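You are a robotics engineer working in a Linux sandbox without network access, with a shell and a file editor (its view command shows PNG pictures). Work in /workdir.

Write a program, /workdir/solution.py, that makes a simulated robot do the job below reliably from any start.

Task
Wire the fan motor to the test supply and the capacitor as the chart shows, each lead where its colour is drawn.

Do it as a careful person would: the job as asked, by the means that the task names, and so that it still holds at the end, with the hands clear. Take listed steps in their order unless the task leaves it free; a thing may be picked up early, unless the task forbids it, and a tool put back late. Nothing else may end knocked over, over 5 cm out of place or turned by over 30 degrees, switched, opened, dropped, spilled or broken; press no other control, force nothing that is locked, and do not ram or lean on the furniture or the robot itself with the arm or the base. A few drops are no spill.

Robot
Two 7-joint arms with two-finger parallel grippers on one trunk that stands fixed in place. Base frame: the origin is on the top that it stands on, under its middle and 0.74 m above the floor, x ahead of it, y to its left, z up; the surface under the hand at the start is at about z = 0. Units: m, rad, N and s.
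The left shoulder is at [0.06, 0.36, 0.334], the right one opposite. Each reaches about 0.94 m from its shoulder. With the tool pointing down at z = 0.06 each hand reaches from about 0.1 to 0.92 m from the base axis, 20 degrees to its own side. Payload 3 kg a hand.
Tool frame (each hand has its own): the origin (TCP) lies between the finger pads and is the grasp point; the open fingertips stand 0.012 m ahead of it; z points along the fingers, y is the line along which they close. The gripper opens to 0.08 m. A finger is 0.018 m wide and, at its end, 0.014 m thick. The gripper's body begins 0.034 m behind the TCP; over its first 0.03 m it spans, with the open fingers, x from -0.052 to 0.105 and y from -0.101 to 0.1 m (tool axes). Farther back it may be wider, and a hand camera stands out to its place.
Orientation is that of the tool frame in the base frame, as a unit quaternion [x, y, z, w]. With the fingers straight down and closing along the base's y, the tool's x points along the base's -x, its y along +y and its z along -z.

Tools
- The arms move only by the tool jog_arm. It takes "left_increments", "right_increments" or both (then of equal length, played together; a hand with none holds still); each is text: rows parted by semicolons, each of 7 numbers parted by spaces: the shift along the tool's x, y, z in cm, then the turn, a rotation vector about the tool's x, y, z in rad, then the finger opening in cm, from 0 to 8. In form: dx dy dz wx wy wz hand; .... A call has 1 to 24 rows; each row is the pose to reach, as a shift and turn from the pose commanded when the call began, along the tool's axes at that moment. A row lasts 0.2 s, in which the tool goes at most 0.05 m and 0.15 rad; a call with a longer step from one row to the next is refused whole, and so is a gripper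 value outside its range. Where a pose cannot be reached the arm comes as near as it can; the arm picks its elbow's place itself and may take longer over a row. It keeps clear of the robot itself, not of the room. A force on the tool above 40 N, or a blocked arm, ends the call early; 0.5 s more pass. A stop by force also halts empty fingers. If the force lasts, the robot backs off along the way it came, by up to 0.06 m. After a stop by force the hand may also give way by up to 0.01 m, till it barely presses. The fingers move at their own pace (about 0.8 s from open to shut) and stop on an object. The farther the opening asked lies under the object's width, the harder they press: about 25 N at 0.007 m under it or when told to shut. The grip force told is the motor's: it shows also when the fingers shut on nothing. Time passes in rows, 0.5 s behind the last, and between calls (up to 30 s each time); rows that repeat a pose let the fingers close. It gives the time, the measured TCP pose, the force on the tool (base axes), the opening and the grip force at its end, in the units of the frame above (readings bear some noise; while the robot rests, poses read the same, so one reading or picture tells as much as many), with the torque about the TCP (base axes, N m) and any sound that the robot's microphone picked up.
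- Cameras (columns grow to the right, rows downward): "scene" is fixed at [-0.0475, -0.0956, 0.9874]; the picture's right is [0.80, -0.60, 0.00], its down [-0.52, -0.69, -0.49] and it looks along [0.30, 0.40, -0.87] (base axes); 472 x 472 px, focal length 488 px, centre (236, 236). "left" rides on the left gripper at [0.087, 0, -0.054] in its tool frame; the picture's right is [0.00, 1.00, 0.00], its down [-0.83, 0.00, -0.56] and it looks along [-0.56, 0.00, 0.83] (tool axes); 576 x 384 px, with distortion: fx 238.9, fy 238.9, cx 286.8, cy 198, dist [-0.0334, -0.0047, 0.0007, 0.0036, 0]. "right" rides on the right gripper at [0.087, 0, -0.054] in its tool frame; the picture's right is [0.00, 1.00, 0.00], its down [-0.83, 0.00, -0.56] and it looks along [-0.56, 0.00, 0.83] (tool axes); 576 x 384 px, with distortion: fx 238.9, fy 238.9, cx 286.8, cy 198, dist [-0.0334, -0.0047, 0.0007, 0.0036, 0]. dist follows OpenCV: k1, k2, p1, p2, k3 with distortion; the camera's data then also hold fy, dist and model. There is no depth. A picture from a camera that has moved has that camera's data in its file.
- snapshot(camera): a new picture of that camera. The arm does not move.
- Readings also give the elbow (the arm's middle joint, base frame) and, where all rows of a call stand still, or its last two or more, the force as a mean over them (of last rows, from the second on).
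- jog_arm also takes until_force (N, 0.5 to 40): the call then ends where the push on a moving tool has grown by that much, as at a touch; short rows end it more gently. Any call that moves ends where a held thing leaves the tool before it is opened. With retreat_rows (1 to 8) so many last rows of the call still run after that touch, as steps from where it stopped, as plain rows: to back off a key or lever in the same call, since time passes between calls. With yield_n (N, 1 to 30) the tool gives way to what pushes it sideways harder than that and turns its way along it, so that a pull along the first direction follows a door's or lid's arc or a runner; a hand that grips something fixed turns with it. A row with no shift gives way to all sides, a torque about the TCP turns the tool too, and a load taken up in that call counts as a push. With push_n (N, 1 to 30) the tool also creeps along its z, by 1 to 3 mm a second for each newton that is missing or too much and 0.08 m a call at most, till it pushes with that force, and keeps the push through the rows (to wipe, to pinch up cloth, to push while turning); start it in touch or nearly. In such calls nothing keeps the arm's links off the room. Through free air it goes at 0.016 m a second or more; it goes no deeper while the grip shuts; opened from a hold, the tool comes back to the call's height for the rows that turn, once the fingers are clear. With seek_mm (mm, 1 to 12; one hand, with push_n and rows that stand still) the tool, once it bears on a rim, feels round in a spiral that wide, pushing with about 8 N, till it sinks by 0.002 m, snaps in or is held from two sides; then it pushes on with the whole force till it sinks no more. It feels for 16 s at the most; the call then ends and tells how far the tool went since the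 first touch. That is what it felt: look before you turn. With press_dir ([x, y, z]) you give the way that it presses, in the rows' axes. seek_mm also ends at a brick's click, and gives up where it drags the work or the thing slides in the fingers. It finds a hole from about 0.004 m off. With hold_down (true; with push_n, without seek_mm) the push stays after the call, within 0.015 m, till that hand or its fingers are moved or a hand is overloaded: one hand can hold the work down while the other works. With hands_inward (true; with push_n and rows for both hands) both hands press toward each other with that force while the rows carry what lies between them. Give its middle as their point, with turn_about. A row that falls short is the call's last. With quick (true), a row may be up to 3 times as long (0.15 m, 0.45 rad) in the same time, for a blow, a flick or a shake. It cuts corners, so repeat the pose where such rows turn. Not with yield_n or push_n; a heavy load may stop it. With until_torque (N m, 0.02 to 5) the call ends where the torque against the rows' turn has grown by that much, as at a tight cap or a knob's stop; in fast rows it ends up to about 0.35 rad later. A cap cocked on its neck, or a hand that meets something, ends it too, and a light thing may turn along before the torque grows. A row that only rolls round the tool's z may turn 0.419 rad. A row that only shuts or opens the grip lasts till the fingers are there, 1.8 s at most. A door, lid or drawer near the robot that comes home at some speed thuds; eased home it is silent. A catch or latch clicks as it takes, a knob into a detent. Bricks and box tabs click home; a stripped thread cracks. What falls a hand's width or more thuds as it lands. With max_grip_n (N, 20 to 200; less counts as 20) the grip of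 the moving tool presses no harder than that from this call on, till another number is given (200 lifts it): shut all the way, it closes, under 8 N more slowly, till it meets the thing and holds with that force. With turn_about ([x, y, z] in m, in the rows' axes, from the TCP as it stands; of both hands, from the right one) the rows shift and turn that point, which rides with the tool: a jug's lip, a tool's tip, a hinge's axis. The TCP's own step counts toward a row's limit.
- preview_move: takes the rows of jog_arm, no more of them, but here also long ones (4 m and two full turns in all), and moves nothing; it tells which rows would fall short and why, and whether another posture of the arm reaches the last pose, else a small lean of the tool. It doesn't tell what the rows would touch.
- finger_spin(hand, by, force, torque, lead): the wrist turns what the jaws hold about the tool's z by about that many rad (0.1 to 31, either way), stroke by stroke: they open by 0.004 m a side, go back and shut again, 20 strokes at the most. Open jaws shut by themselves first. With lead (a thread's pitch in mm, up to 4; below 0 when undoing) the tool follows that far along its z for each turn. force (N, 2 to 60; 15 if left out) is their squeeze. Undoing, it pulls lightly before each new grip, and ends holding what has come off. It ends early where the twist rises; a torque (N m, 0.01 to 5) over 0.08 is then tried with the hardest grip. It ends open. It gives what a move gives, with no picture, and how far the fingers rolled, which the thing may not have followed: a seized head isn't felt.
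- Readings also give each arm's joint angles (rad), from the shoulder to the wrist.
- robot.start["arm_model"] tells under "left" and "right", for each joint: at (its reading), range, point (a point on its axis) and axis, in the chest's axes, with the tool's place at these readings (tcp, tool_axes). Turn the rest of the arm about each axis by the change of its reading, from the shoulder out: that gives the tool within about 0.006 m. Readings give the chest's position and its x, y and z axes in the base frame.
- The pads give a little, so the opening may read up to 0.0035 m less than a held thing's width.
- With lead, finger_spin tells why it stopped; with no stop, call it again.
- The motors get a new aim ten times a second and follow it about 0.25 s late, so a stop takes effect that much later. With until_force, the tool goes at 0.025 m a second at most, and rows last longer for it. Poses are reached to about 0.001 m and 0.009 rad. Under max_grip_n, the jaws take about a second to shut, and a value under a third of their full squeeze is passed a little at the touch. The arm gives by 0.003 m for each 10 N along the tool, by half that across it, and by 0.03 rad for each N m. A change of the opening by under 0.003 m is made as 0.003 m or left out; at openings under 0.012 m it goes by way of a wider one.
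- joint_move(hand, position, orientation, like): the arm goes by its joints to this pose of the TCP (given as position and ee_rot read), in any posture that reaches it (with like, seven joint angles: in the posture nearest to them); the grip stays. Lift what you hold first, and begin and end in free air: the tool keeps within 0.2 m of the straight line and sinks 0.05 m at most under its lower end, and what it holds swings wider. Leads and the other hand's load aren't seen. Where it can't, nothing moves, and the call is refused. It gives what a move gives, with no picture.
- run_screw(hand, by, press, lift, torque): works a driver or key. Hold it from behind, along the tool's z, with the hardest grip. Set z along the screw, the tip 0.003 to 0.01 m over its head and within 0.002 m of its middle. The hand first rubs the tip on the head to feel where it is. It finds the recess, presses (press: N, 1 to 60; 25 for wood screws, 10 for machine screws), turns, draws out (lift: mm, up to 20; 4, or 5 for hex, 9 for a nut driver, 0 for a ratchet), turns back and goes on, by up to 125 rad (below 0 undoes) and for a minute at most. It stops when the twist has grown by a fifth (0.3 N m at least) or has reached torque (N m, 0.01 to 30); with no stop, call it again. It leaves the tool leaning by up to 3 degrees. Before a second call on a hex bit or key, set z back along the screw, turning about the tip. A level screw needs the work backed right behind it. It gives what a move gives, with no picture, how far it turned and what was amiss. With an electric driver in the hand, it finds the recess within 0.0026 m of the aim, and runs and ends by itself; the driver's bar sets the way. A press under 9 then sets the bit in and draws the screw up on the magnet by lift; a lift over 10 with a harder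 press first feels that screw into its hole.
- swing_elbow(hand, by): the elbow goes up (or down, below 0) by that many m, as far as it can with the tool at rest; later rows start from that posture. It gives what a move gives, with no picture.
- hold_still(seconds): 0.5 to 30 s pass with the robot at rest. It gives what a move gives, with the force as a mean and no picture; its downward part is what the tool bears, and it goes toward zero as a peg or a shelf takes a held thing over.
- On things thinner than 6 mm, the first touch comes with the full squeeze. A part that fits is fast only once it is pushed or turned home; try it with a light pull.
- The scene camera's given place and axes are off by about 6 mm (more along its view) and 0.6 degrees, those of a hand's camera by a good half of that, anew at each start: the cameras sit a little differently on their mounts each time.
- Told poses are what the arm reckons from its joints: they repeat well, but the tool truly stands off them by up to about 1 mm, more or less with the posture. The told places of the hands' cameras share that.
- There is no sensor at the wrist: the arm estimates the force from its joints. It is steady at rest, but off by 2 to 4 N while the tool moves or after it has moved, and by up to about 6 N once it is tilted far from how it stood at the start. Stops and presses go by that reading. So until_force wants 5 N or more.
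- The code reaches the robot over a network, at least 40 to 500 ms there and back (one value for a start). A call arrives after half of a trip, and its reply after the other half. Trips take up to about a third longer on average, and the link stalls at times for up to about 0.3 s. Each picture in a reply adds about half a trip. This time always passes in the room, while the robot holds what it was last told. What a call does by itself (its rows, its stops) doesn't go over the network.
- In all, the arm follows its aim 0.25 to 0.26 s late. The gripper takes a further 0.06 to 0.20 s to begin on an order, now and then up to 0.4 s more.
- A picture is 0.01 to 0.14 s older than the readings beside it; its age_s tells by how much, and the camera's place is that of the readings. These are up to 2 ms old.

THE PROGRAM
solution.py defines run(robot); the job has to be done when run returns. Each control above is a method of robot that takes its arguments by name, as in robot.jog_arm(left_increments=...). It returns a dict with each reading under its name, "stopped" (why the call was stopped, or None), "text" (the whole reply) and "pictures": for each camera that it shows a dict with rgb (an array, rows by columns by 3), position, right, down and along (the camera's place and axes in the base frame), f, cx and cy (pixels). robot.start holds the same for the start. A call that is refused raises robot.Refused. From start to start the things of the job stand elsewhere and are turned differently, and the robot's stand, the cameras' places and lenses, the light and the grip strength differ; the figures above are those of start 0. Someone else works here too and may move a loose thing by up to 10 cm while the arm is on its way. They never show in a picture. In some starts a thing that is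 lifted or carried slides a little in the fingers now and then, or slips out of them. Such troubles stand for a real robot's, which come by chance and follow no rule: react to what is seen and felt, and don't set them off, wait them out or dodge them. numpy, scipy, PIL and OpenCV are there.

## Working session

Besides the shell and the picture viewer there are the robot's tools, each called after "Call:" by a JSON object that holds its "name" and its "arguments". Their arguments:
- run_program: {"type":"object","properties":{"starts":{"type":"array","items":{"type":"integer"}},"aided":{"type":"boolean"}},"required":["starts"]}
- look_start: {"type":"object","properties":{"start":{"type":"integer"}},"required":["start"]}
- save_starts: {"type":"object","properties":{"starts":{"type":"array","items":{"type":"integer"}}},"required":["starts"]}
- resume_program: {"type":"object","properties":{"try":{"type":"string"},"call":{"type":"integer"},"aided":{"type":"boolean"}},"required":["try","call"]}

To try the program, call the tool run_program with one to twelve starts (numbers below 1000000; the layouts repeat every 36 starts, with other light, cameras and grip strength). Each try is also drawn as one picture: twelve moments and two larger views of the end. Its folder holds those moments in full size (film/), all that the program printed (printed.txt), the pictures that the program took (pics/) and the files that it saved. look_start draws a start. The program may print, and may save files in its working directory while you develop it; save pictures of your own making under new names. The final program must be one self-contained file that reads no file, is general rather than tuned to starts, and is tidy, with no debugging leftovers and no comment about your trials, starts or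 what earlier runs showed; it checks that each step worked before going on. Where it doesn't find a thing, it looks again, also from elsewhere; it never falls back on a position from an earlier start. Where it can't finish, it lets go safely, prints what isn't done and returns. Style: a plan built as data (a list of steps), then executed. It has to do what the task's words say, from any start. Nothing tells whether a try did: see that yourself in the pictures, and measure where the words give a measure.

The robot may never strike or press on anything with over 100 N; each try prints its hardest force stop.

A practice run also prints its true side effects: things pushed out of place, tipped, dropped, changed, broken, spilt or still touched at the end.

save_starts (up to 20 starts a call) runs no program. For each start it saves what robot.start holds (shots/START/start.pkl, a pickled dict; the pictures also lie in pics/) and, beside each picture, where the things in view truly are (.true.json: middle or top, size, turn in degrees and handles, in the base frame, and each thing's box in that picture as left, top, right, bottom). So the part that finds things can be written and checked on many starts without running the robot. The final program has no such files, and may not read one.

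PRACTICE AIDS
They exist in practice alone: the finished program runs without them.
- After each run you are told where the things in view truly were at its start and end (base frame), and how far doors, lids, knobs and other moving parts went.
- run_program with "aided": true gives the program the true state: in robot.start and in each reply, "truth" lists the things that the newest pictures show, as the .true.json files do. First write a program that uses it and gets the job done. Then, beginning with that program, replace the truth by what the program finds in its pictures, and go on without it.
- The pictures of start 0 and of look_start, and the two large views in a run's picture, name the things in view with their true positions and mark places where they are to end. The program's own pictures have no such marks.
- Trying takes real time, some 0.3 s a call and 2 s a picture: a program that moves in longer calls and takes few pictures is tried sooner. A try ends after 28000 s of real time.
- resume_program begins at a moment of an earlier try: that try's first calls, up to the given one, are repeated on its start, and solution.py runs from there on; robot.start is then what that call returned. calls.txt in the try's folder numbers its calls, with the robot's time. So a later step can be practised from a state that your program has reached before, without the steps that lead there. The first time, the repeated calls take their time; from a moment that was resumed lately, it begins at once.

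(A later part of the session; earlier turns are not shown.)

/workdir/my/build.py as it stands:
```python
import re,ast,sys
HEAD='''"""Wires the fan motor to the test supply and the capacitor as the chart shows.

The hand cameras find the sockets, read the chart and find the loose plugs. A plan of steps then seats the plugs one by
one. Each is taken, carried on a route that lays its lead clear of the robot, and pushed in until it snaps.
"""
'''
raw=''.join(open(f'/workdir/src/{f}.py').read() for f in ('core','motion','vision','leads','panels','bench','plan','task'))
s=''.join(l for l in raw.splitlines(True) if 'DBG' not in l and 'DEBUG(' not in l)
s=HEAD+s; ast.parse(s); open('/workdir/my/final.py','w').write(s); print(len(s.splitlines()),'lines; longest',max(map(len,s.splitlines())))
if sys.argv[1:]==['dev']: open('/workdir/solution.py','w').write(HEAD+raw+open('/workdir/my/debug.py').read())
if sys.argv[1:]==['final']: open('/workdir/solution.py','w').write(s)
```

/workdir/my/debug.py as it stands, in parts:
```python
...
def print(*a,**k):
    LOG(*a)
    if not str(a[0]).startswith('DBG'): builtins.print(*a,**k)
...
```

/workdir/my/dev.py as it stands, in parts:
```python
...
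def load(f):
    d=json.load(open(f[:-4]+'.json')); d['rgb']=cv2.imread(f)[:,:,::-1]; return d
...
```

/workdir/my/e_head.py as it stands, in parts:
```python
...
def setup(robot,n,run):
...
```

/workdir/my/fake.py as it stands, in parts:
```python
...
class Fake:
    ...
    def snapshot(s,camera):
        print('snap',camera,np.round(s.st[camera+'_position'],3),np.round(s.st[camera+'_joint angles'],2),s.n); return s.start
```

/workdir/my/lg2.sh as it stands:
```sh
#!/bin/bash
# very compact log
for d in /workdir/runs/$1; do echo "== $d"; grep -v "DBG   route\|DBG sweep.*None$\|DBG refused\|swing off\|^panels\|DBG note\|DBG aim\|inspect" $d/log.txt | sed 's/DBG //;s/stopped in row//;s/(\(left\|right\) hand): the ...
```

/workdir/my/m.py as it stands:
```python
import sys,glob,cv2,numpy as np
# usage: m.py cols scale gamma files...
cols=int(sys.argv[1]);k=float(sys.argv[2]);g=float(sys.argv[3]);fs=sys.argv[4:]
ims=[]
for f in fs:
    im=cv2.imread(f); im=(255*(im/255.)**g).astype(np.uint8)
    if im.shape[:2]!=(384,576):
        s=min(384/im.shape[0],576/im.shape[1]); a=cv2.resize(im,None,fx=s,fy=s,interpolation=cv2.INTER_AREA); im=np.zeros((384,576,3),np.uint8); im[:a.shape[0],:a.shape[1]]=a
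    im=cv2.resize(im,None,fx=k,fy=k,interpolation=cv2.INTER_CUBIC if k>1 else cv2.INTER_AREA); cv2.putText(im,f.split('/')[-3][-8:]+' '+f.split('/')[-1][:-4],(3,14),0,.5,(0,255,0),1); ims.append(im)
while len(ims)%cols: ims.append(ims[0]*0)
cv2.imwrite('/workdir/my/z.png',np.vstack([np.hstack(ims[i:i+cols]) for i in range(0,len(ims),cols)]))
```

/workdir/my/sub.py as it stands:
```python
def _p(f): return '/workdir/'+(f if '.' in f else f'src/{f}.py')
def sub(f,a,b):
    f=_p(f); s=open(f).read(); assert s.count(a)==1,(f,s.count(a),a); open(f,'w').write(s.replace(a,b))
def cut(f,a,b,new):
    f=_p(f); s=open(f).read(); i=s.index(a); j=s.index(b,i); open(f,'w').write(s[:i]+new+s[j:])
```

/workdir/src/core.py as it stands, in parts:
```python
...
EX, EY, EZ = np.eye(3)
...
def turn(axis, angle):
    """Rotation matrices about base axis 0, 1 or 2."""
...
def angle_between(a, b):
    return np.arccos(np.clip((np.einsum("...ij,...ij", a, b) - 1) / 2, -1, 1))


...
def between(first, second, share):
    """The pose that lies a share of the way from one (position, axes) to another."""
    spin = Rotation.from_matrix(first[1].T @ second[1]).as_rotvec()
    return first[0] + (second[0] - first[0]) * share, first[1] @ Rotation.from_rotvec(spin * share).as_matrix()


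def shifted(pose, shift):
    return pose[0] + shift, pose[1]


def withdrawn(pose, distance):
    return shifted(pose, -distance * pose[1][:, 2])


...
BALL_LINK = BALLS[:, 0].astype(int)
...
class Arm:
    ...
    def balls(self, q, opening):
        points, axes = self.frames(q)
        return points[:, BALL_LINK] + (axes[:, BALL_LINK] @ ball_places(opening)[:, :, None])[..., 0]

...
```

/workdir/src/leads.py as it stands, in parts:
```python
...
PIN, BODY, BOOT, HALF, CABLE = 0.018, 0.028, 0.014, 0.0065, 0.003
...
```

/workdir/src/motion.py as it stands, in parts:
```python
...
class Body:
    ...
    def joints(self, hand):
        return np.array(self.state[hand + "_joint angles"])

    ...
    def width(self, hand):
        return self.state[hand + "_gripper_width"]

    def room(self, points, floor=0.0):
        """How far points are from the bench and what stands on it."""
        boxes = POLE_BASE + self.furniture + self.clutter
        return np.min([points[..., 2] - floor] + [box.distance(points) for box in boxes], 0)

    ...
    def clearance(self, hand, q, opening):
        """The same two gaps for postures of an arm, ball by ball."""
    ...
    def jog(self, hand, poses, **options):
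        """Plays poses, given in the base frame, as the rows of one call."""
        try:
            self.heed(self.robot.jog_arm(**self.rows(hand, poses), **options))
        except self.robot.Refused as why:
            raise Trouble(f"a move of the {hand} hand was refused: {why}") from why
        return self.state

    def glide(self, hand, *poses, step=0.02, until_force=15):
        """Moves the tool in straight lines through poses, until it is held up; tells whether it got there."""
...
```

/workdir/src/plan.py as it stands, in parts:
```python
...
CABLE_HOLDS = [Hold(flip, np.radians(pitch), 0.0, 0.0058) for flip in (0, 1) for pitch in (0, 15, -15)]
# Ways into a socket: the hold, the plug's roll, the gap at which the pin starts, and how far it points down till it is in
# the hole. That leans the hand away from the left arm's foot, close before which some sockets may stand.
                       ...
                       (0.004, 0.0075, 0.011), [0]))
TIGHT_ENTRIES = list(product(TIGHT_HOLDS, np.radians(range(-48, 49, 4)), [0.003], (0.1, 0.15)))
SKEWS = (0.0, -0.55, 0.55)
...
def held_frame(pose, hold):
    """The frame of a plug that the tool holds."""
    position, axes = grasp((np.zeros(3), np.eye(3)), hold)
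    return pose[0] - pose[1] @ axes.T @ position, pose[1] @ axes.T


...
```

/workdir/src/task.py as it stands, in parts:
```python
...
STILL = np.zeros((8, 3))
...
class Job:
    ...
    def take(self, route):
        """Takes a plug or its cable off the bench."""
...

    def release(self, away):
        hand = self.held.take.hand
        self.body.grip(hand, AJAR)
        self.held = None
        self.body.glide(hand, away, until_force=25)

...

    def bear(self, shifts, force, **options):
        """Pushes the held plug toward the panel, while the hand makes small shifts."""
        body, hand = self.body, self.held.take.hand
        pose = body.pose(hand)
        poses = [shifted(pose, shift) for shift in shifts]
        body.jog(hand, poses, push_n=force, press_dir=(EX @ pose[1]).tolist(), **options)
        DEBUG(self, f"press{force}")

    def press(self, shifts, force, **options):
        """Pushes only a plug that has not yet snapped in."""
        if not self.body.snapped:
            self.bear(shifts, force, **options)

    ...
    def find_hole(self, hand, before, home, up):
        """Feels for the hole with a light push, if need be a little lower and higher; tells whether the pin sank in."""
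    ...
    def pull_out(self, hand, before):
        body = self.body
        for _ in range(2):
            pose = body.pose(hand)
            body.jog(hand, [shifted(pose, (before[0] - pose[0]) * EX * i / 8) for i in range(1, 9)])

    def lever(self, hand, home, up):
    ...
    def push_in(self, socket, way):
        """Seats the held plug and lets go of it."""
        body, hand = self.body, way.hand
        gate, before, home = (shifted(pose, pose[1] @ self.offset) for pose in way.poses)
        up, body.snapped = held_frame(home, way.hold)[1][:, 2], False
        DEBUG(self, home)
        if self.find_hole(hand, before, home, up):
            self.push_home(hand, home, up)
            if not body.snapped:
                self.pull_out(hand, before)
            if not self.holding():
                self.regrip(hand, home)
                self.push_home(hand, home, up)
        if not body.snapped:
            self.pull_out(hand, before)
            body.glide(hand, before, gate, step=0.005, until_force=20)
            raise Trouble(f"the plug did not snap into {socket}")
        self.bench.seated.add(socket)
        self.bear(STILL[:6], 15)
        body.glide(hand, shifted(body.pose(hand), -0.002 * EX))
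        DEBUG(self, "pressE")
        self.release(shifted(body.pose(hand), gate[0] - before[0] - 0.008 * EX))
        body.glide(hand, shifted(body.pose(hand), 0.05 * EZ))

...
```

```bash
cd /workdir; export OMP_NUM_THREADS=1
cat > /tmp/e.py <<'EOF'
exec(open('/workdir/my/sub.py').read())
sub('task','''    def release(self, away):''','''    def release(self, *away):''')
sub('task','''self.body.glide(hand, away, until_force=25)''','''self.body.glide(hand, *away, until_force=25)''')
sub('task','''    def bear(self, shifts, force, **options):
        """Pushes the held plug toward the panel, while the hand makes small shifts."""
        body, hand = self.body, self.held.take.hand
        pose = body.pose(hand)
        poses = [shifted(pose, shift) for shift in shifts]
        body.jog(hand, poses, push_n=force, press_dir=(EX @ pose[1]).tolist(), **options)
''','''    def bear(self, shifts, force, nod=0.0, **options):
        """Pushes the held plug toward the panel, while the hand makes small shifts or tilts it about its pin."""
        body, way = self.body, self.held.take
        position, axes = body.pose(way.hand)
        front, frame = held_frame((position, axes), way.hold)
        pin, spin = front + 0.75 * PIN * frame[:, 0], turn(1, nod)
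        poses = [(pin + spin @ (position - pin) + shift, spin @ axes) for shift in shifts]
        body.jog(way.hand, poses, push_n=force, press_dir=(EX @ axes).tolist(), **options)
''')
sub('task','''        if self.find_hole(hand, before, home, up):
            self.push_home''','''        if self.find_hole(hand, before, home, up):
            for _ in range(round(angle_between(before[1], home[1]) / NOD)):
                self.press(STILL[:5], 12, nod=-NOD)
            self.push_home''')
sub('task','''        self.release(shifted(body.pose(hand), gate[0] - before[0] - 0.008 * EX))
''','''        self.release(withdrawn(body.pose(hand), 0.012), shifted(body.pose(hand), gate[0] - before[0] - 0.008 * EX))
''')
sub('task','''            body.jog(hand, [shifted(pose, (before[0] - pose[0]) * EX * i / 8) for i in range(1, 9)])
''','''            out = pose[0] + (before[0] - pose[0]) * EX, before[1]
            body.jog(hand, [between(pose, out, i / 8) for i in range(1, 9)])
''')
sub('plan','[0.003], (0.1, 0.15)))','[0.003], (3 * NOD, 4 * NOD)))')
sub('plan','# Ways into a socket','NOD = 0.035\n# Ways into a socket')
EOF
python /tmp/e.py; python my/build.py dev
```

```text
1846 lines; longest 122
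```

Call:
{"name": "run_program", "arguments": {"starts": [10,27,29,63], "aided": true}}

```text
start 10: the program ran to its end; ended at 1800 s after 541 calls; force stops 2, the hardest at 139 N; side effects: none; picture: runs/057_start10/film.png
truly, at the start (base frame, m): red patch lead middle [0.354, 0.88, 0.003]; red plug middle [0.349, 0.766, 0.007], turned -169.0 degrees; yellow patch lead middle [0.093, 0.113, 0.003]; yellow plug middle [0.099, 0.227, 0.007], turned -16.0 degrees; yellow plug middle [0.149, 0.212, 0.007], turned -16.0 degrees; blue patch lead middle [0.235, 0.015, 0.003]; blue plug middle [0.199, 0.123, 0.007], turned 5.0 degrees; blue plug middle [0.251, 0.128, 0.007], turned 5.0 degrees
truly, at the end (base frame, m): black patch lead middle [0.091, 0.633, 0.019]; black plug middle [0.198, 0.6, 0.042], turned -90.0 degrees; black plug middle [0.197, 0.675, 0.042], turned -90.0 degrees; red patch lead middle [0.095, 0.635, 0.022]; red plug middle [0.198, 0.56, 0.042], turned -90.0 degrees; red plug middle [0.198, 0.715, 0.042], turned -90.0 degrees; yellow patch lead middle [0.452, 0.038, 0.003]; yellow plug middle [0.303, -0.025, 0.007], turned 105.0 degrees; yellow plug middle [0.418, 0.144, 0.009], turned 93.0 degrees; blue patch lead middle [0.257, 0.473, 0.044]; blue plug middle [0.18, 0.36, 0.007], turned 144.0 degrees; blue plug middle [0.199, 0.569, 0.057], turned 24.0 degrees
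there is no way to take the yellow lead to LINK
the plug did not snap into START
there is no way to take the blue lead to START
there is no way to take the blue lead to START
there is no way to take the blue lead to START
there is no way to take the yellow lead to LINK
there is no way to take the yellow lead to LINK
there is no way to take the yellow lead to LINK
the left hand was held up on its way
there is no way to take the blue lead to START
the left arm was stopped: stopped (left hand): the force on the tool passed its limit at 139 N (the readings are from after the stop); the commanded pose is now the measured one
the left arm was stopped: stopped (left hand): the force on the tool passed its limit at 79 N (the readings are from after the stop); the commanded pose is now the measured one
the left hand was held up on its way
the left hand was held up on its way
there is no way to take the blue lead to START
Not wired: LINK, START, FEED, OUT

start 27: the program ran to its end; ended at 1495 s after 418 calls; force stops 3, the hardest at 156 N; side effects: none; picture: runs/057_start27/film.png
truly, at the start (base frame, m): black patch lead middle [-0.022, 0.818, 0.003]; black plug middle [-0.007, 0.706, 0.007], turned -159.0 degrees; black plug middle [0.041, 0.724, 0.007], turned -159.0 degrees; red patch lead middle [0.2, 0.869, 0.003]; red plug middle [0.132, 0.778, 0.007], turned 156.0 degrees; red plug middle [0.179, 0.757, 0.007], turned 156.0 degrees; yellow patch lead middle [0.013, 0.126, 0.003]; yellow plug middle [0.057, 0.231, 0.007], turned -36.0 degrees; yellow plug middle [0.099, 0.2, 0.007], turned -36.0 degrees; blue patch lead middle [0.308, 0.058, 0.003]; blue plug middle [0.301, 0.172, 0.007], turned -10.0 degrees; blue plug middle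 [0.353, 0.163, 0.007], turned -10.0 degrees
truly, at the end (base frame, m): black patch lead middle [0.092, 0.632, 0.019]; black plug middle [0.198, 0.6, 0.042], turned -90.0 degrees; black plug middle [0.198, 0.675, 0.042], turned -90.0 degrees; red patch lead middle [0.095, 0.634, 0.022]; red plug middle [0.197, 0.56, 0.042], turned -90.0 degrees; red plug middle [0.198, 0.715, 0.042], turned -90.0 degrees; yellow patch lead middle [0.128, 0.27, 0.013]; yellow plug middle [0.278, 0.347, 0.012], turned 32.0 degrees; yellow plug middle [0.122, 0.138, 0.007], turned -117.0 degrees; blue patch lead middle [0.294, 0.061, 0.003]; blue plug middle [0.302, 0.171, 0.007], turned -15.0 degrees; blue plug middle [0.353, 0.162, 0.007], turned -22.0 degrees
as held up on its way
the left hand was held up on its way
no loose red plug was found
the left hand was held up on its way
the left hand was held up on its way
the left hand was held up on its way
the left hand was held up on its way
no loose red plug was found
the left hand was held up on its way
the left hand was held up on its way
the left hand was held up on its way
the left hand was held up on its way
no loose red plug was found
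the left hand was held up on its way
the left hand was held up on its way
the left hand was held up on its way
the left hand was held up on its way
no loose red plug was found
the left hand was held up on its way
the left arm was stopped: stopped (left hand): the force on the tool passed its limit at 108 N (the readings are from after the stop); the commanded pose is now the measured one
the left hand was held up on its way
the left arm found no way
the left arm found no way
the left arm found no way
the left arm found no way
no loose yellow plug was found
the left arm found no way
the left arm found no way
the left arm found no way
the left arm found no way
no loose yellow plug was found
the left arm found no way
the left arm found no way
the left arm found no way
the left arm found no way
no loose yellow plug was found
the left arm found no way
the left arm found no way
the left arm found no way
the left arm found no way
no loose blue plug was found
the left arm found no way
the left arm found no way
the left arm found no way
the left arm found no way
no loose blue plug was found
the left arm found no way
the left arm found no way
the left arm found no way
the left arm found no way
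no loose blue plug was found
the left arm found no way
the left arm found no way
the left arm found no way
the left arm found no way
no loose blue plug was found
the left arm found no way
the left arm found no way
the left arm found no way
the left arm found no way
no loose blue plug was found
the left arm found no way
the left arm found no way
the left arm found no way
the left arm found no way
no loose blue plug was found
the left arm found no way
the left arm found no way
the left arm found no way
the left arm found no way
no loose blue plug was found
the left arm found no way
the left arm found no way
the left arm found no way
the left arm found no way
no loose blue plug was found
the left arm found no way
the left arm found no way
the left arm found no way
the left arm found no way
the left arm found no way
Not wired: LINK, START, FEED, OUT

start 29: the program ran to its end; ended at 1476 s after 454 calls; force stops 0; side effects: none; picture: runs/057_start29/film.png
truly, at the start (base frame, m): black patch lead middle [0.08, 0.871, 0.003]; black plug middle [0.067, 0.758, 0.007], turned -174.0 degrees; black plug middle [0.118, 0.764, 0.007], turned -174.0 degrees; red patch lead middle [0.206, 0.931, 0.003]; red plug middle [0.191, 0.818, 0.007], turned -174.0 degrees; red plug middle [0.243, 0.823, 0.007], turned -174.0 degrees; yellow plug middle [-0.009, 0.238, 0.007], turned -6.0 degrees; yellow plug middle [0.042, 0.233, 0.007], turned -6.0 degrees; blue patch lead middle [0.24, 0.055, 0.003]; blue plug middle [0.258, 0.168, 0.007], turned 4.0 degrees
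truly, at the end (base frame, m): black patch lead middle [0.092, 0.635, 0.019]; black plug middle [0.198, 0.6, 0.042], turned -90.0 degrees; black plug middle [0.198, 0.675, 0.042], turned -90.0 degrees; red patch lead middle [0.095, 0.635, 0.022]; red plug middle [0.198, 0.56, 0.042], turned -90.0 degrees; red plug middle [0.198, 0.715, 0.042], turned -90.0 degrees; yellow patch lead middle [0.144, 0.386, 0.012]; yellow plug middle [0.088, 0.211, 0.007], turned 169.0 degrees; yellow plug middle [0.198, 0.52, 0.042], turned -90.0 degrees; blue patch lead middle [0.175, 0.366, 0.021]; blue plug middle [0.198, 0.255, 0.042], turned -90.0 degrees; blue plug middle [0.198, 0.48, 0.042], turned -90.0 degrees
there is no way to take the yellow lead to LINK
there is no way to take the yellow lead to LINK
there is no way to take the blue lead to START
there is no way to take the blue lead to START
there is no way to take the blue lead to START
there is no way to take the yellow lead to FEED
there is no way to take the yellow lead to FEED
there is no way to take the yellow lead to FEED
the left arm found no way
Not wired: FEED

start 63: the program ran to its end; ended at 1420 s after 400 calls; force stops 2, the hardest at 49 N; side effects: none; picture: runs/057_start63/film.png
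truly, at the start (base frame, m): black patch lead middle [-0.022, 0.818, 0.003]; black plug middle [-0.007, 0.706, 0.007], turned -159.0 degrees; black plug middle [0.041, 0.724, 0.007], turned -159.0 degrees; red patch lead middle [0.2, 0.869, 0.003]; red plug middle [0.132, 0.778, 0.007], turned 156.0 degrees; red plug middle [0.179, 0.757, 0.007], turned 156.0 degrees; yellow patch lead middle [0.013, 0.126, 0.003]; yellow plug middle [0.057, 0.231, 0.007], turned -36.0 degrees; yellow plug middle [0.099, 0.2, 0.007], turned -36.0 degrees; blue patch lead middle [0.308, 0.058, 0.003]; blue plug middle [0.301, 0.172, 0.007], turned -10.0 degrees; blue plug middle [0.353, 0.163, 0.007], turned -10.0 degrees
truly, at the end (base frame, m): black patch lead middle [0.092, 0.635, 0.019]; black plug middle [0.198, 0.6, 0.042], turned -90.0 degrees; black plug middle [0.198, 0.675, 0.042], turned -90.0 degrees; red patch lead middle [0.095, 0.634, 0.022]; red plug middle [0.198, 0.56, 0.042], turned -90.0 degrees; red plug middle [0.198, 0.715, 0.042], turned -90.0 degrees; yellow patch lead middle [0.401, 0.017, 0.005]; yellow plug middle [0.252, -0.004, 0.007], turned 95.0 degrees; yellow plug middle [0.424, 0.162, 0.008], turned 2.0 degrees; blue patch lead middle [0.315, 0.058, 0.003]; blue plug middle [0.301, 0.172, 0.007], turned -10.0 degrees; blue plug middle [0.352, 0.163, 0.007], turned -7.0 degrees
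d up on its way
the left hand was held up on its way
the left hand was held up on its way
no loose black plug was found
the left hand was held up on its way
the left hand was held up on its way
the left hand was held up on its way
the left hand was held up on its way
no loose black plug was found
the left hand was held up on its way
the left hand was held up on its way
the left hand was held up on its way
the left hand was held up on its way
no loose black plug was found
the left hand was held up on its way
the left hand was held up on its way
the left hand was held up on its way
the left hand was held up on its way
no loose black plug was found
the left hand was held up on its way
the left hand was held up on its way
the left hand was held up on its way
the left hand was held up on its way
no loose black plug was found
the left hand was held up on its way
the left hand was held up on its way
the left hand was held up on its way
the left hand was held up on its way
no loose red plug was found
the left hand was held up on its way
the left hand was held up on its way
the left hand was held up on its way
the left hand was held up on its way
no loose red plug was found
the left hand was held up on its way
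the left hand was held up on its way
the left hand was held up on its way
the left hand was held up on its way
no loose red plug was found
the left hand was held up on its way
the left hand was held up on its way
the left hand was held up on its way
the left hand was held up on its way
no loose red plug was found
the left hand was held up on its way
the left hand was held up on its way
the left hand was held up on its way
the left hand was held up on its way
no loose red plug was found
the left hand was held up on its way
the left hand was held up on its way
the left hand was held up on its way
the left hand was held up on its way
no loose red plug was found
the left hand was held up on its way
the left hand was held up on its way
the left hand was held up on its way
the left hand was held up on its way
no loose red plug was found
the left hand was held up on its way
the left hand was held up on its way
the left hand was held up on its way
the left hand was held up on its way
no loose red plug was found
the left hand was held up on its way
there is no way to take the yellow lead to LINK
there is no way to take the blue lead to START
there is no way to take the blue lead to START
there is no way to take the blue lead to START
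Not wired: LINK, START, FEED, OUT
```

```bash
cd /workdir; cp -r src bak/src_057; for s in 10 27 63; do echo "== $s"; grep -n "^GO\|KNOCK\|did not snap\|no way to take" runs/057_start$s/log.txt | sed 's/stopped.*limit at//; s/(the readings.*\] \[/ ... [/' | cut -c1-150 | head -28; done
```

```text
== 10
27:GO yellow(0.153,0.224,74) r0/20  -> (0.395,0.135,90) cost 5.3 t 115 snap 8
81:GO yellow(0.405,0.203,54) l1/20  -> (0.431,0.167,60) cost 1.7 t 244 snap 12
121:GO yellow(0.423,0.171,108) l1/20  -> (0.420,0.135,-150) cost 3.7 t 346 snap 15
173:there is no way to take the yellow lead to LINK
185:GO blue(0.251,0.140,94) l1/0/-15/24  -> socket cost 23.3 t 443 snap 19
236:the plug did not snap into START
281:there is no way to take the blue lead to START
326:there is no way to take the blue lead to START
375:there is no way to take the blue lead to START
382:GO black(0.138,0.760,-88) l1/11/-15/16  -> socket cost 3.3 t 814 snap 25
399:GO black(0.119,0.866,69) l1/35/-10/16  -> socket cost 1.8 t 914 snap 27
413:GO red(0.350,0.755,-80) l0/25/-10/16  -> socket cost 5.5 t 976 snap 29
436:GO red(0.125,0.824,68) l1/35/-10/16  -> socket cost 2.0 t 1095 snap 31
482:there is no way to take the yellow lead to LINK
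532:there is no way to take the yellow lead to LINK
569:there is no way to take the yellow lead to LINK
595:GO blue(0.245,0.148,117) l0/20  -> (0.220,0.110,-180) cost 1.9 t 1307 snap 40
616:GO blue(0.217,0.122,143) l1/20  -> (0.245,0.110,150) cost 3.9 t 1378 snap 43
632:GO blue(0.235,0.120,144) l1/0/-15/24  -> socket cost 21.8 t 1434 snap 45
673:there is no way to take the blue lead to START
676:DBG KNOCK  139 N  ... [0.4943, -0.3601, 0.5964]
681:DBG KNOCK  79 N  ... [0.4943, -0.3589, 0.5961]
700:there is no way to take the blue lead to START
== 27
32:GO yellow(0.107,0.211,54) r0/20 skew -> (0.429,0.164,60) cost 8.7 t 108 snap 7
81:there is no way to take the yellow lead to LINK
116:there is no way to take the yellow lead to LINK
174:there is no way to take the blue lead to START
232:there is no way to take the blue lead to START
300:there is no way to take the blue lead to START
301:DBG KNOCK  156 N  ... [0.4938, -0.3601, 0.596]
345:GO red(0.128,0.768,-113) l1/40  -> (0.441,0.835,-60) cost 1.9 t 510 snap 17
361:GO black(-0.003,0.693,-69) l1/11/-15/16  -> socket cost 3.5 t 584 snap 20
381:GO black(0.121,0.865,70) l1/35/-10/16  -> socket cost 1.9 t 687 snap 22
397:GO red(0.446,0.840,-33) l1/20/-10/16  -> socket cost 4.5 t 756 snap 25
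438:DBG KNOCK  43 N  ... [0.495, -0.358, 0.5945]
445:GO red(0.115,0.819,70) l1/35/-10/16  -> socket cost 1.6 t 925 snap 27
470:GO yellow(0.423,0.169,98) l1/20/-10/12  -> socket cost 23.6 t 1008 snap 32
488:DBG KNOCK  108 N  ... [0.4953, -0.3576, 0.5943]
537:GO yellow(0.424,0.141,50) l1/0  -> (0.429,0.164,60) cost 2.3 t 1218 snap 35
565:GO yellow(0.319,-0.017,-142) l1/35/-15/12 skew -> socket cost 37.2 t 1314 snap 38
== 63
31:GO yellow(0.107,0.211,54) r0/20 skew -> (0.430,0.165,60) cost 8.7 t 84 snap 7
81:there is no way to take the yellow lead to LINK
116:there is no way to take the yellow lead to LINK
174:there is no way to take the blue lead to START
232:there is no way to take the blue lead to START
300:there is no way to take the blue lead to START
301:DBG KNOCK  49 N  ... [0.4938, -0.36, 0.596]
388:DBG KNOCK  40 N  ... [0.495, -0.3565, 0.5956]
578:GO yellow(0.236,-0.006,169) l0/15 cable21 -> (0.270,0.035,-180) cost 12.0 t 725 snap 18
617:GO yellow(0.395,0.228,116) l1/40  -> (0.430,0.165,60) cost 9.1 t 788 snap 21
665:there is no way to take the yellow lead to LINK
723:there is no way to take the blue lead to START
781:there is no way to take the blue lead to START
849:there is no way to take the blue lead to START
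853:GO red(0.127,0.766,-112) l1/40  -> (0.441,0.835,-60) cost 2.2 t 1042 snap 30
869:GO black(-0.004,0.694,-70) l1/11/-15/16  -> socket cost 3.5 t 1117 snap 33
886:GO black(0.123,0.868,70) l1/35/-10/16  -> socket cost 1.9 t 1205 snap 35
902:GO red(0.447,0.839,-33) l1/35/-10/16  -> socket cost 4.2 t 1262 snap 38
929:GO red(0.118,0.789,63) l0/31/0/24  -> socket cost 3.0 t 1373 snap 40
```

```bash
cd /workdir; my/lg2.sh 057_start29 130 | cut -c1-900
```

```text
== /workdir/runs/057_start29

GO yellow(0.043,0.244,84) r0/20 skew -> (0.430,0.165,60) cost 11.2 t 111 snap 8 | grip [0.7 0.5 0.8]
there is no way to take the yellow lead to LINK
there is no way to take the yellow lead to LINK
there is no way to take the blue lead to START
there is no way to take the blue lead to START
there is no way to take the blue lead to START
GO black(0.066,0.746,-84) l1/11/-15/16 S cost 3.5 t 424 snap 19 | grip [ 0.8 -0. 0.6] | before [-0.5 -0.4 0.6] F [0 0 1] |p12 [-4.2 -1. 0.4] [-2 -2 2] sunk7.2  |p28 [-3.2 -1. 0.7] [-29 -1 0]  |p28 [ 0.9 -1.1 0.5] SNAP[-29 0 0]  |p15 [ 0.9 -1.1 0.4] SNAP[-16 0 1]  |pE [ 0.9 -1.1 0.4] SNAP[-10 0 1] 
GO black(0.120,0.864,67) l1/35/-10/16 S cost 1.8 t 516 snap 21 | grip [-0.1 -1.4 0. ] | before [ 0.4 -0.9 -0.6] F [-1 0 1] |p12 [-5.6 -0.6 1.3] [-1 0 1] sunk7.5  |p28 [-5.4 -0.7 1.4] [-29 -5 -1]  |p28 [-5.3 -0.7 1.4] [-29 -5 -1]  |pS8 [-0.8 -0.6 1.6] [0 1 2] |pR [-6.1 -0.7 1.3] [ 1 -2 1]  |p30 [-1.6 -0.8 1.7] SNAP[-29 -5 0]  |p15 [-1.7 -0.7 1.5] SNAP[-18 -5 0]  |pE [-1.7 -0.7 1.5] SNAP[-12 -4 0] 
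GO red(0.192,0.805,-84) l1/35/0/16 S cost 5.1 t 585 snap 23 | grip [-1.2 0.2 0.8] | before [-0.2 0.1 0.2] F [1 0 1] |p12 [ 0.2 -0.8 0.9] SNAP[-1 0 1] sunk5.6  |p15 [ 0.8 -1. 1.1] SNAP[-16 0 0]  |pE [ 0.8 -1. 1. ] SNAP[-8 1 0] 
GO red(0.111,0.810,68) l1/35/-10/16 S cost 1.6 t 680 snap 25 | grip [-0.2 -0.7 0.3] | before [ 1.1 -0.4 -0.1] F [0 0 1] |p12 [ 0.1 -0.4 -0.2] SNAP[-2 -1 1] sunk5.9  |p15 [ 0.1 -0.3 -0. ] SNAP[-13 -3 0]  |pE [ 0.1 -0.3 -0.1] SNAP[-9 -1 0] 
GO yellow(0.421,0.175,101) l1/20 -> (0.445,0.210,30) cost 3.5 t 763 snap 30 | grip [-0.5 1.3 1.4] tilt 85
GO yellow(0.432,0.218,89) l1/20/-15/16 S cost 21.6 t 829 snap 33 | grip [-1.4 0.6 1.5] tilt 84 | before [-0.4 -0.5 1.4] tilt 85 F [-1 0 2] |p12 [-10.1 0.1 1.4] [-2 -1 1] sunk6.9  |p28 [-9.9 0.2 1.4] [-27 -3 0]  |p14 [-9. -0.1 0.8] [-15 -1 4]  |p14 [-5. -0.4 -0.7] [-10 -1 4]  |p28 [ 1.1 -0.7 -1.4] SNAP[-23 -3 3]  |p15 [ 1.1 -0.8 -1.5] SNAP[-13 -2 3]  |pE [ 1.1 -0.8 -1.5] SNAP[-7 0 3] 
there is no way to take the yellow lead to FEED
there is no way to take the yellow lead to FEED
there is no way to take the yellow lead to FEED
GO blue(0.258,0.181,93) l0/20 -> (0.295,0.135,90) cost 2.5 t 1075 snap 38
noway left [0.545, 0.002, 0.304, 2.878, -0.394, 0.576, -3.444] [1.071, 0.004, -0.219, 2.876, -0.396, 0.576, -3.44] 0.0182
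the left arm found no way
GO blue(0.258,0.181,93) l1/20 -> (0.295,0.135,90) cost 3.0 t 1120 snap 38 | grip [-1.1 0.2 0.2]
GO blue(0.298,0.137,84) l1/6/-12/18 S cost 20.5 t 1178 snap 40 | grip [-1. 0.5 0.6] | before [-0.7 -0.3 0.5] tilt 84 F [ 0 -2 1] |p12 [-7.5 0.3 2. ] [-3 -1 0] sunk2.0  |p12 [-4.8 0.3 1.1] [-8 0 1] sunk0.0 MISS |p12 [-3.6 0.5 -0. ] [-9 -1 2] sunk0.0 MISS |p12 [-2.7 0.3 -0.9] [-11 1 4] sunk0.0 MISS |p28 [ 1.2 0.2 -0.9] SNAP[-30 5 5]  |p15 [ 1.2 0.2 -0.9] SNAP[-16 2 4]  |pE [ 1.1 0.2 -1. ] SNAP[-5 2 3] 
GO blue(0.104,0.156,-102) r0/-20 -> (0.145,0.135,-105) cost 6.2 t 1332 snap 42 | grip [-0.5 -0.2 0.4]
GO blue(0.148,0.141,-93) r1/0/40/22 S cost 8.6 t 1369 snap 44 | grip [-0.6 -0.1 0.3] | before [-0.6 -0.1 -0.1] F [1 0 0] |p12 [-0.2 -0.5 -0. ] [ 0 -1 0] sunk4.5  |p28 [ 2.1 -0.7 0.1] SNAP[-27 -3 -1]  |p15 [ 2.1 -0.5 -0.1] SNAP[-15 -2 0]  |pE [ 2.1 -0.5 -0.1] SNAP[-12 -1 0] 
end 1475.8 ['COMMON', 'LINK', 'LIVE', 'MAIN', 'NEUTRAL', 'OUT', 'START'] |Not wired: FEED
```

```bash
cd /workdir; ls -la --time-style=full-iso runs/057_start*/log.txt | cut -c30-; f(){ sed -n "$2p" runs/057_start$1/log.txt | grep -v "DBG   route" | sed 's/  */ /g' | cut -c1-210; echo; }; f 27 296,308; f 63 299,305; f 10 655,684; f 27 470,492
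```

```text
6 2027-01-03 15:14:48.990326897 +0000 runs/057_start10/log.txt
2 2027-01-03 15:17:02.314320909 +0000 runs/057_start27/log.txt
2 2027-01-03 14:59:58.226366900 +0000 runs/057_start29/log.txt
1 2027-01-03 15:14:43.138327159 +0000 runs/057_start63/log.txt
there is no way to take the blue lead to START
DBG KNOCK stopped (left hand): the force on the tool passed its limit at 156 N (the readings are fro [0.7154, 0.5955, 0.3925] [0.4938, -0.3601, 0.596]
DBG swing off left [ 0.11 0.04 0.25 0.08 0.35 -0.21 -0.08]
the left arm was stopped: stopped (left hand): the force on the tool passed its limit at 156 N (the readings are from after the stop); the commanded pose is now the measured one
DBG sweep False 8 0.14 [ 0.34 0.03 0.11 0.04 0.71 -0.16 0.72] [0.711 0.599 0.39 ] stopped in row 2 (left hand): the force on the tool changed by as much as was asked; the commanded pose now lies on the row's li
the left hand was held up on its way
DBG sweep False 5 0.19 [ 0.33 -0.08 0.17 0.06 0.33 -0.21 -0.38] [0.709 0.602 0.39 ] stopped in row 2 (left hand): the force on the tool changed by as much as was asked; the commanded pose now lies on the row's 
the left hand was held up on its way
DBG sweep False 8 0.03 [ 0.32 -0.02 0.09 0.01 0.48 -0.03 0.9 ] [0.705 0.608 0.387] stopped in row 2 (left hand): the force on the tool changed by as much as was asked; the commanded pose now lies on the row's l

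there is no way to take the blue lead to START
DBG KNOCK stopped (left hand): the force on the tool passed its limit at 49 N (the readings are from [0.7669, 0.1857, 0.4758] [0.4938, -0.36, 0.596]
the left arm was stopped: stopped (left hand): the force on the tool passed its limit at 49 N (the readings are from after the stop); the commanded pose is now the measured one
DBG sweep False 8 0.21 [ 0.61 -0.03 0.17 -0.09 0.71 -0.23 0.49] [0.767 0.191 0.477] stopped in row 2 (left hand): the force on the tool changed by as much as was asked; the commanded pose now lies on the row's 
the left hand was held up on its way
DBG sweep False 8 0.16 [ 0.52 -0.29 0.44 -0.11 0.6 -0.32 -0.38] [0.767 0.194 0.478] stopped in row 2 (left hand): the force on the tool changed by as much as was asked; the commanded pose now lies on the row's 

DBG swing off left [ 0.41 -0. -0.4 -0. -0.03 0. 0.03]
DBG sweep True 1 0.48 [ 0.48 -0. -0.47 -0. -0.02 0. 0.03] [0.222 0.327 0.119] None
DBG swing off left [ 0.48 -0. -0.47 -0. -0.02 0. 0.03]
DBG sweep True 1 0.54 [ 0.54 0.01 -0.53 -0. -0.01 -0. 0.02] [0.228 0.336 0.114] None
DBG swing off left [ 0.53 -0. -0.53 -0. -0.01 -0. 0.01]
DBG sweep True 1 0.57 [ 0.57 0. -0.56 0. 0.01 -0. -0.01] [0.228 0.347 0.112] None
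DBG swing off left [ 0.57 0. -0.56 -0. 0.01 -0.01 -0.01]
DBG sweep True 1 0.59 [ 0.55 0. -0.59 0.02 0.09 -0.01 -0.13] [0.226 0.364 0.103] None
DBG sweep True 1 0.23 [ 0.22 -0. -0.23 0.01 0.04 -0.01 -0.05] [0.225 0.381 0.098] None
DBG sweep True 3 0.03 [-0.03 -0. 0.02 0. 0. 0. -0. ] [0.212 0.397 0.098] None
DBG sweep False 1 0.05 [ 0.01 -0. 0.1 0.01 -0.03 0. -0.01] [0.164 0.458 0.093] stopped in row 6 (left hand): the force on the tool changed by as much as was asked; the commanded pose now lies on the row's line,
DBG sweep True 1 0.05 [-0.04 -0. 0.05 -0. -0. 0. 0.01] [0.159 0.476 0.093] None
DBG sweep False 1 0.01 [-0.24 0.01 -0.24 0.01 -0. -0. 0.04] [0.169 0.454 0.095] stopped in row 3 (left hand): the force on the tool changed by as much as was asked; the commanded pose now lies on the row's line
the left hand was held up on its way
DBG note 47 yel(0.292,-0.028,-164)20
DBG note 48 yel(0.414,0.144,-176)28 yel(0.292,-0.028,-164)20 blu(0.173,0.353,-135)5
DBG note 49 yel(0.291,-0.028,-162)20 yel(0.407,0.145,-179)28 blu(0.173,0.353,-135)5
DBG note 50 yel(0.402,0.145,-171)28 yel(0.291,-0.028,-162)20 blu(0.172,0.353,-134)14 blu(0.199,0.606,79)0
there is no way to take the blue lead to START
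DBG note 51 yel(0.290,-0.024,-163)13 blu(0.171,0.353,-133)20
DBG note 52 yel(0.290,-0.024,-163)13 blu(0.176,0.355,-133)20
DBG KNOCK stopped (left hand): the force on the tool passed its limit at 139 N (the readings are fro [0.6579, 0.7335, 0.3971] [0.4943, -0.3601, 0.5964]
the left arm was stopped: stopped (left hand): the force on the tool passed its limit at 139 N (the readings are from after the stop); the commanded pose is now the measured one
DBG sweep False 5 0.07 [-0.02 -0.05 0.05 -0. -0.08 -0.04 0.04] [0.491 0.879 0.434] None
DBG sweep True 5 0.05 [ 0.02 0.04 -0.03 -0. 0.03 0.02 -0.02] [0.291 0.764 0.207] None
DBG note 53 yel(0.290,-0.024,-163)13 blu(0.176,0.355,-133)20
DBG KNOCK stopped (left hand): the force on the tool passed its limit at 79 N (the readings are from [0.6197, 0.6695, 0.3483] [0.4943, -0.3589, 0.5961]
DBG swing off left [-0.36 -0.13 -0.04 -0.17 -0.1 0.02 0.1 ]
the left arm was stopped: stopped (left hand): the force on the tool passed its limit at 79 N (the readings are from after the stop); the commanded pose is now the measured one
DBG sweep False 2 0.16 [-0.06 0.06 -0.08 -0.01 0.22 0.05 -0.09] [0.62 0.661 0.346] stopped in row 3 (left hand): the force on the tool changed by as much as was asked; the commanded pose now lies on the row's l

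GO yellow(0.423,0.169,98) l1/20/-10/12 -> socket cost 23.6 t 1008 snap 32
DBG note 33 yel(0.422,0.168,99)11 blu(0.303,0.184,83)20 blu(0.354,0.174,83)28
DBG aim [-0.7 -0.1 0.8] 1.1
 grip inhand [-0.9 -0.2 0.6] tilt 84 w 0.0122 t 1053.2
DBG sweep True 3 0.19 [ 0.15 -0.19 -0.16 0.03 0.17 -0.16 -0.1 ] [0.401 0.129 0.087] None
DBG sweep True 3 0.21 [ 0.03 -0.2 -0.05 0.02 0.14 -0.14 -0.1 ] [0.359 0.1 0.151] None
DBG sweep True 8 0.09 [-0.08 -0.08 0.04 0.01 0.06 -0.05 -0.06] [0.238 0.042 0.332] None
DBG sweep True 8 0.01 [-0.01 0. 0.01 0.01 0. -0.01 -0. ] [0.167 0.057 0.365] None
DBG sweep True 7 0.18 [ 0.19 0.15 -0.18 -0.02 -0.11 0.12 0.13] [0.167 0.145 0.224] None
DBG sweep True 2 0.15 [ 0.15 0.08 -0.16 -0.01 -0.08 0.07 0.07] [0.183 0.151 0.178] None
DBG sweep True 1 0.15 [ 0.13 0.05 -0.14 -0. -0.06 0.04 0.03] [0.204 0.14 0.148] None
DBG sweep True 1 0.19 [ 0.2 0.03 -0.2 -0.01 -0.02 0.04 0.01] [0.226 0.124 0.107] None
DBG sweep True 1 0.24 [ 0.25 -0.03 -0.24 -0. -0.01 -0.03 0.02] [0.228 0.097 0.068] None
DBG sweep True 1 0.08 [-0.06 0.01 0.05 0. 0.01 0.01 -0.02] [0.213 0.129 0.063] None
DBG sweep True 1 0.12 [ 0.14 -0.03 -0.14 0.01 0.07 -0.02 -0.07] [0.194 0.173 0.084] None
DBG sweep True 5 0.08 [-0.1 0.03 0.11 -0. -0.05 0.01 0.05] [0.152 0.203 0.117] None
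DBG sweep False 1 0.68 [-1.14 0.14 1.54 0.05 -0.13 0.06 0.29] [0.201 0.268 0.121] None
DBG refused left [-1.37, -0.12, 1.26, 2.8, -2.73, -0.51, -0.22] [-2.51, 0.02, 2.8, 2.85, -2.86, -0.45, 0.07] [0.011, 0.011] it found no way there; nothing moved
DBG KNOCK stopped (left hand): the force on the tool passed its limit at 108 N (the readings are fro [0.2428, 0.3101, 0.1298] [0.4953, -0.3576, 0.5943]
DBG sweep True 1 0.03 [-0.01 -0.02 -0. 0.01 0.03 -0.01 -0.05] [0.25 0.333 0.132] None
DBG sweep True 1 0.44 [ 0.85 0.15 -0.77 -0.03 -0.26 0.04 0.33] [0.153 0.202 0.116] None
DBG sweep True 5 0.19 [ 0.17 -0.04 -0.2 0.03 0.14 -0.03 -0.16] [0.195 0.174 0.083] None
DBG sweep True 1 0.02 [-0.07 0.02 0.06 0.01 0.01 0.01 -0.03] [0.213 0.128 0.064] None
```

```bash
cd /workdir; head -3 runs/057_start27/calls.txt | cut -c1-300; grep -n "156 N\|108 N" runs/057_start27/calls.txt | cut -c1-400; grep -n "139 N\| 79 N" runs/057_start10/calls.txt | cut -c1-400;  grep -n " 49 N" runs/057_start63/calls.txt | cut -c1-400
```

```text
1 1.5 s jog_arm
2 2.9 s jog_arm
3 5.0 s joint_move
```

```bash
cd /workdir; for s in 27 63; do awk '{k=$4; if(k!=p){printf "%s:%s(%s) ", $1,substr(k,1,3),int($2)}; p=k}' runs/057_start$s/calls.txt | cut -c380-900; echo; done; awk '$1>455{k=$4; if(k!=p){printf "%s:%s(%s) ", $1,substr(k,1,3),int($2)}; p=k}' runs/057_start10/calls.txt; echo; sed -n '/^def easel_frame/,/^def /p' src/panels.py; cat my/e_head.py; ls runs/057_start63/film; python - <<'EOF'
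import json
for n in (0,27):
    for t in json.load(open(f'/workdir/shots/{n}/pics/000_scene.true.json')):
        if 'plug' not in t['name'] and 'lead' not in t['name']: print(n,str(t)[:230])
EOF
```

```text
05) 64:jog(215) 65:joi(216) 66:jog(218) 67:joi(219) 68:jog(221) 72:sna(227) 73:joi(236) 77:sna(245) 78:joi(251) 79:sna(251) 80:joi(284) 81:sna(284) 82:joi(288) 83:sna(289) 84:joi(321) 86:sna(324) 87:joi(355) 88:sna(356) 89:joi(387) 90:sna(387) 91:joi(419) 94:jog(427) 113:joi(510) 114:sna(510) 115:joi(518) 117:jog(521) 118:sna(522) 119:jog(525) 122:sna(528) 123:jog(536) 125:joi(545) 126:jog(553) 133:sna(577) 134:joi(583) 135:sna(583) 136:joi(596) 137:jog(597) 138:sna(597) 139:jog(600) 142:sna(603) 143:jog(613) 145:jo

3) 63:jog(175) 64:joi(176) 65:jog(185) 66:joi(186) 67:jog(188) 68:joi(189) 69:jog(190) 73:sna(196) 74:joi(204) 78:sna(214) 79:joi(219) 80:sna(219) 81:joi(252) 82:sna(252) 83:joi(256) 84:sna(256) 85:joi(289) 87:sna(291) 88:joi(322) 89:sna(322) 90:joi(353) 91:sna(353) 92:joi(385) 94:jog(389) 192:sna(720) 193:joi(725) 194:sna(725) 195:joi(757) 197:jog(761) 198:sna(761) 199:jog(763) 202:sna(766) 203:jog(771) 208:sna(777) 209:joi(784) 211:sna(788) 212:joi(820) 214:jog(823) 215:sna(823) 216:jog(826) 219:sna(829) 220:jog(8

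456:joi(1554) 457:jog(1556) 458:joi(1558) 459:jog(1559) 460:joi(1561) 461:jog(1562) 462:joi(1564) 463:jog(1566) 464:joi(1568) 465:jog(1570) 466:joi(1571) 467:jog(1574) 474:joi(1593) 482:sna(1609) 483:joi(1612) 484:sna(1612) 485:joi(1617) 486:sna(1617) 487:joi(1623) 491:sna(1632) 492:joi(1639) 493:sna(1639) 494:joi(1643) 497:sna(1648) 498:joi(1651) 502:jog(1668) 503:joi(1669) 504:jog(1683) 505:sna(1683) 506:joi(1688) 508:jog(1693) 511:joi(1708) 512:jog(1719) 513:joi(1720) 514:jog(1723) 516:joi(1731) 517:jog(1736) 518:joi(1738) 519:jog(1740) 521:joi(1746) 522:jog(1750) 523:joi(1751) 524:jog(1758) 525:sna(1758) 526:joi(1763) 529:sna(1768) 530:joi(1772) 534:sna(1779) 535:joi(1784) 539:sna(1791) 540:joi(1796) 
def easel_frame(panels):
    """The middle of the chart's lower edge, and its axes: x up the sheet, y to the left."""
    return np.r_[panels[MOTOR] + [0.151, -0.05], 0.14], turn(1, -np.radians(68))


def furniture(panels):
for f in ('src/core','src/motion','src/vision','src/leads','src/panels','src/bench','src/plan','src/task','my/debug'): exec(compile(open(f'/workdir/{f}.py').read(),f,'exec'))
def setup(robot,n,run):
    import json
    st=pickle.load(open(f'/workdir/shots/{n}/start.pkl','rb'))
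    for k in ('arm_model','pictures'):
        if not robot.start.get(k): robot.start[k]=st[k]
    job=Job(robot); b,be=job.body,job.bench
    cal=json.load(open(f'/workdir/runs/{run}/cal.json'))
    be.panels=np.array(cal['panels']); be.mounts={h:np.array(m) for h,m in cal['mounts'].items()}; b.furniture=furniture(be.panels)
    be.chart=dict(LIVE='red',MAIN='red',NEUTRAL='black',COMMON='black',LINK='yellow',FEED='yellow',START='blue',OUT='blue')
    b.opening={h:b.width(h) for h in HANDS}
    return job,b,be
def leads(robot,hand,tag=''):
    for t in robot.snapshot(camera=hand)['truth']:
        if 'lead' in t['name'] and t['name'][0] in 'yb' and 'black' not in t['name'] and t['top_z']>.02: print(tag,t['name'][:3],t['centre'],'minx',min(t['corners']),'top',t['top_z'])
00_0s.png
01_24s.png
02_73s.png
03_133s.png
04_172s.png
05_289s.png
06_408s.png
07_564s.png
08_704s.png
09_933s.png
10_1301s.png
11_1420s.pngTraceback (most recent call last):
  File "<stdin>", line 4, in <module>
TypeError: string indices must be integers, not 'str'
```

```bash
cd /workdir; cat > solution.py <<'EOF'
exec(open('/workdir/my/e_head.py').read())
def run(robot):
    job,b,be=setup(robot,27,'057_start27')
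    q=b.joints('left'); own,room=b.clearance('left',q,b.width('left'))
    print(q.round(3).tolist(),b.pose('left')[0],'room',room.min().round(3),BALL_LINK[room.argmin()],b.arms['left'].balls(q,.02)[0,room.argmin()].round(3),b.state['left_ft_force'],(b.state['stopped'] or '')[:80])
    import PIL.Image; PIL.Image.fromarray(robot.snapshot(camera='scene')['pictures']['scene']['rgb']).save('knock.png')
EOF
python my/m.py 3 1 .8 runs/057_start63/film/06_408s.png runs/057_start63/film/07_564s.png; python -c "
import json;d=json.load(open('/workdir/shots/27/pics/000_scene.true.json'))
for t in d[[k for k in d if isinstance(d[k],list)][0]]:
    if 'plug' not in t['name'] and 'lead' not in t['name']: print(str(t)[:260])"
```

```text
(no output)
```

Call:
{"name": "resume_program", "arguments": {"try": "057_start27", "call": 92}}

```text
start 27: the program ran to its end; ended at 423 s after 1 calls; force stops 0; side effects: none; picture: runs/058_start27/film.png
truly, at the start (base frame, m): black patch lead middle [-0.022, 0.818, 0.003]; black plug middle [-0.007, 0.706, 0.007], turned -159.0 degrees; black plug middle [0.041, 0.724, 0.007], turned -159.0 degrees; red patch lead middle [0.2, 0.869, 0.003]; red plug middle [0.132, 0.778, 0.007], turned 156.0 degrees; red plug middle [0.179, 0.757, 0.007], turned 156.0 degrees; yellow patch lead middle [0.013, 0.126, 0.003]; yellow plug middle [0.057, 0.231, 0.007], turned -36.0 degrees; yellow plug middle [0.099, 0.2, 0.007], turned -36.0 degrees; blue patch lead middle [0.308, 0.058, 0.003]; blue plug middle [0.301, 0.172, 0.007], turned -10.0 degrees; blue plug middle [0.353, 0.163, 0.007], turned -10.0 degrees
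truly, at the end (base frame, m): black patch lead middle [-0.022, 0.818, 0.003]; black plug middle [-0.007, 0.706, 0.007], turned -159.0 degrees; black plug middle [0.041, 0.724, 0.007], turned -159.0 degrees; red patch lead middle [0.2, 0.869, 0.003]; red plug middle [0.132, 0.778, 0.007], turned 156.0 degrees; red plug middle [0.179, 0.757, 0.007], turned 156.0 degrees; yellow patch lead middle [0.403, 0.01, 0.004]; yellow plug middle [0.252, 0.0, 0.007], turned 82.0 degrees; yellow plug middle [0.424, 0.156, 0.008], turned 8.0 degrees; blue patch lead middle [0.308, 0.058, 0.003]; blue plug middle [0.301, 0.172, 0.007], turned -10.0 degrees; blue plug middle [0.353, 0.163, 0.007], turned -10.0 degrees
[1.92, -0.257, -1.929, 2.032, 1.072, 0.182, 0.038] [0.7394 0.4342 0.4029] room 0.057 6 [0.54  0.412 0.505] [-2.2, -0.1, 0.7]
```

Call:
{"name": "resume_program", "arguments": {"try": "057_start27", "call": 93}}

```text
start 27: the program ran to its end; ended at 425 s after 1 calls; force stops 1, the hardest at 156 N; side effects: none; picture: runs/059_start27/film.png
truly, at the start (base frame, m): black patch lead middle [-0.022, 0.818, 0.003]; black plug middle [-0.007, 0.706, 0.007], turned -159.0 degrees; black plug middle [0.041, 0.724, 0.007], turned -159.0 degrees; red patch lead middle [0.2, 0.869, 0.003]; red plug middle [0.132, 0.778, 0.007], turned 156.0 degrees; red plug middle [0.179, 0.757, 0.007], turned 156.0 degrees; yellow patch lead middle [0.013, 0.126, 0.003]; yellow plug middle [0.057, 0.231, 0.007], turned -36.0 degrees; yellow plug middle [0.099, 0.2, 0.007], turned -36.0 degrees; blue patch lead middle [0.308, 0.058, 0.003]; blue plug middle [0.301, 0.172, 0.007], turned -10.0 degrees; blue plug middle [0.353, 0.163, 0.007], turned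 -10.0 degrees
truly, at the end (base frame, m): black patch lead middle [-0.022, 0.818, 0.003]; black plug middle [-0.007, 0.706, 0.007], turned -159.0 degrees; black plug middle [0.041, 0.724, 0.007], turned -159.0 degrees; yellow patch lead middle [0.403, 0.01, 0.004]; yellow plug middle [0.252, 0.0, 0.007], turned 82.0 degrees; yellow plug middle [0.424, 0.156, 0.008], turned 8.0 degrees; blue patch lead middle [0.308, 0.058, 0.003]; blue plug middle [0.301, 0.172, 0.007], turned -10.0 degrees; blue plug middle [0.353, 0.163, 0.007], turned -10.0 degrees
[1.791, -0.295, -2.079, 1.974, 0.698, 0.33, 0.148] [0.7153 0.5957 0.3928] room 0.045 6 [0.522 0.552 0.499] [-8.5, -7.6, 2.8] stopped (left hand): the force on the tool passed its limit at 156 N (the readin
```

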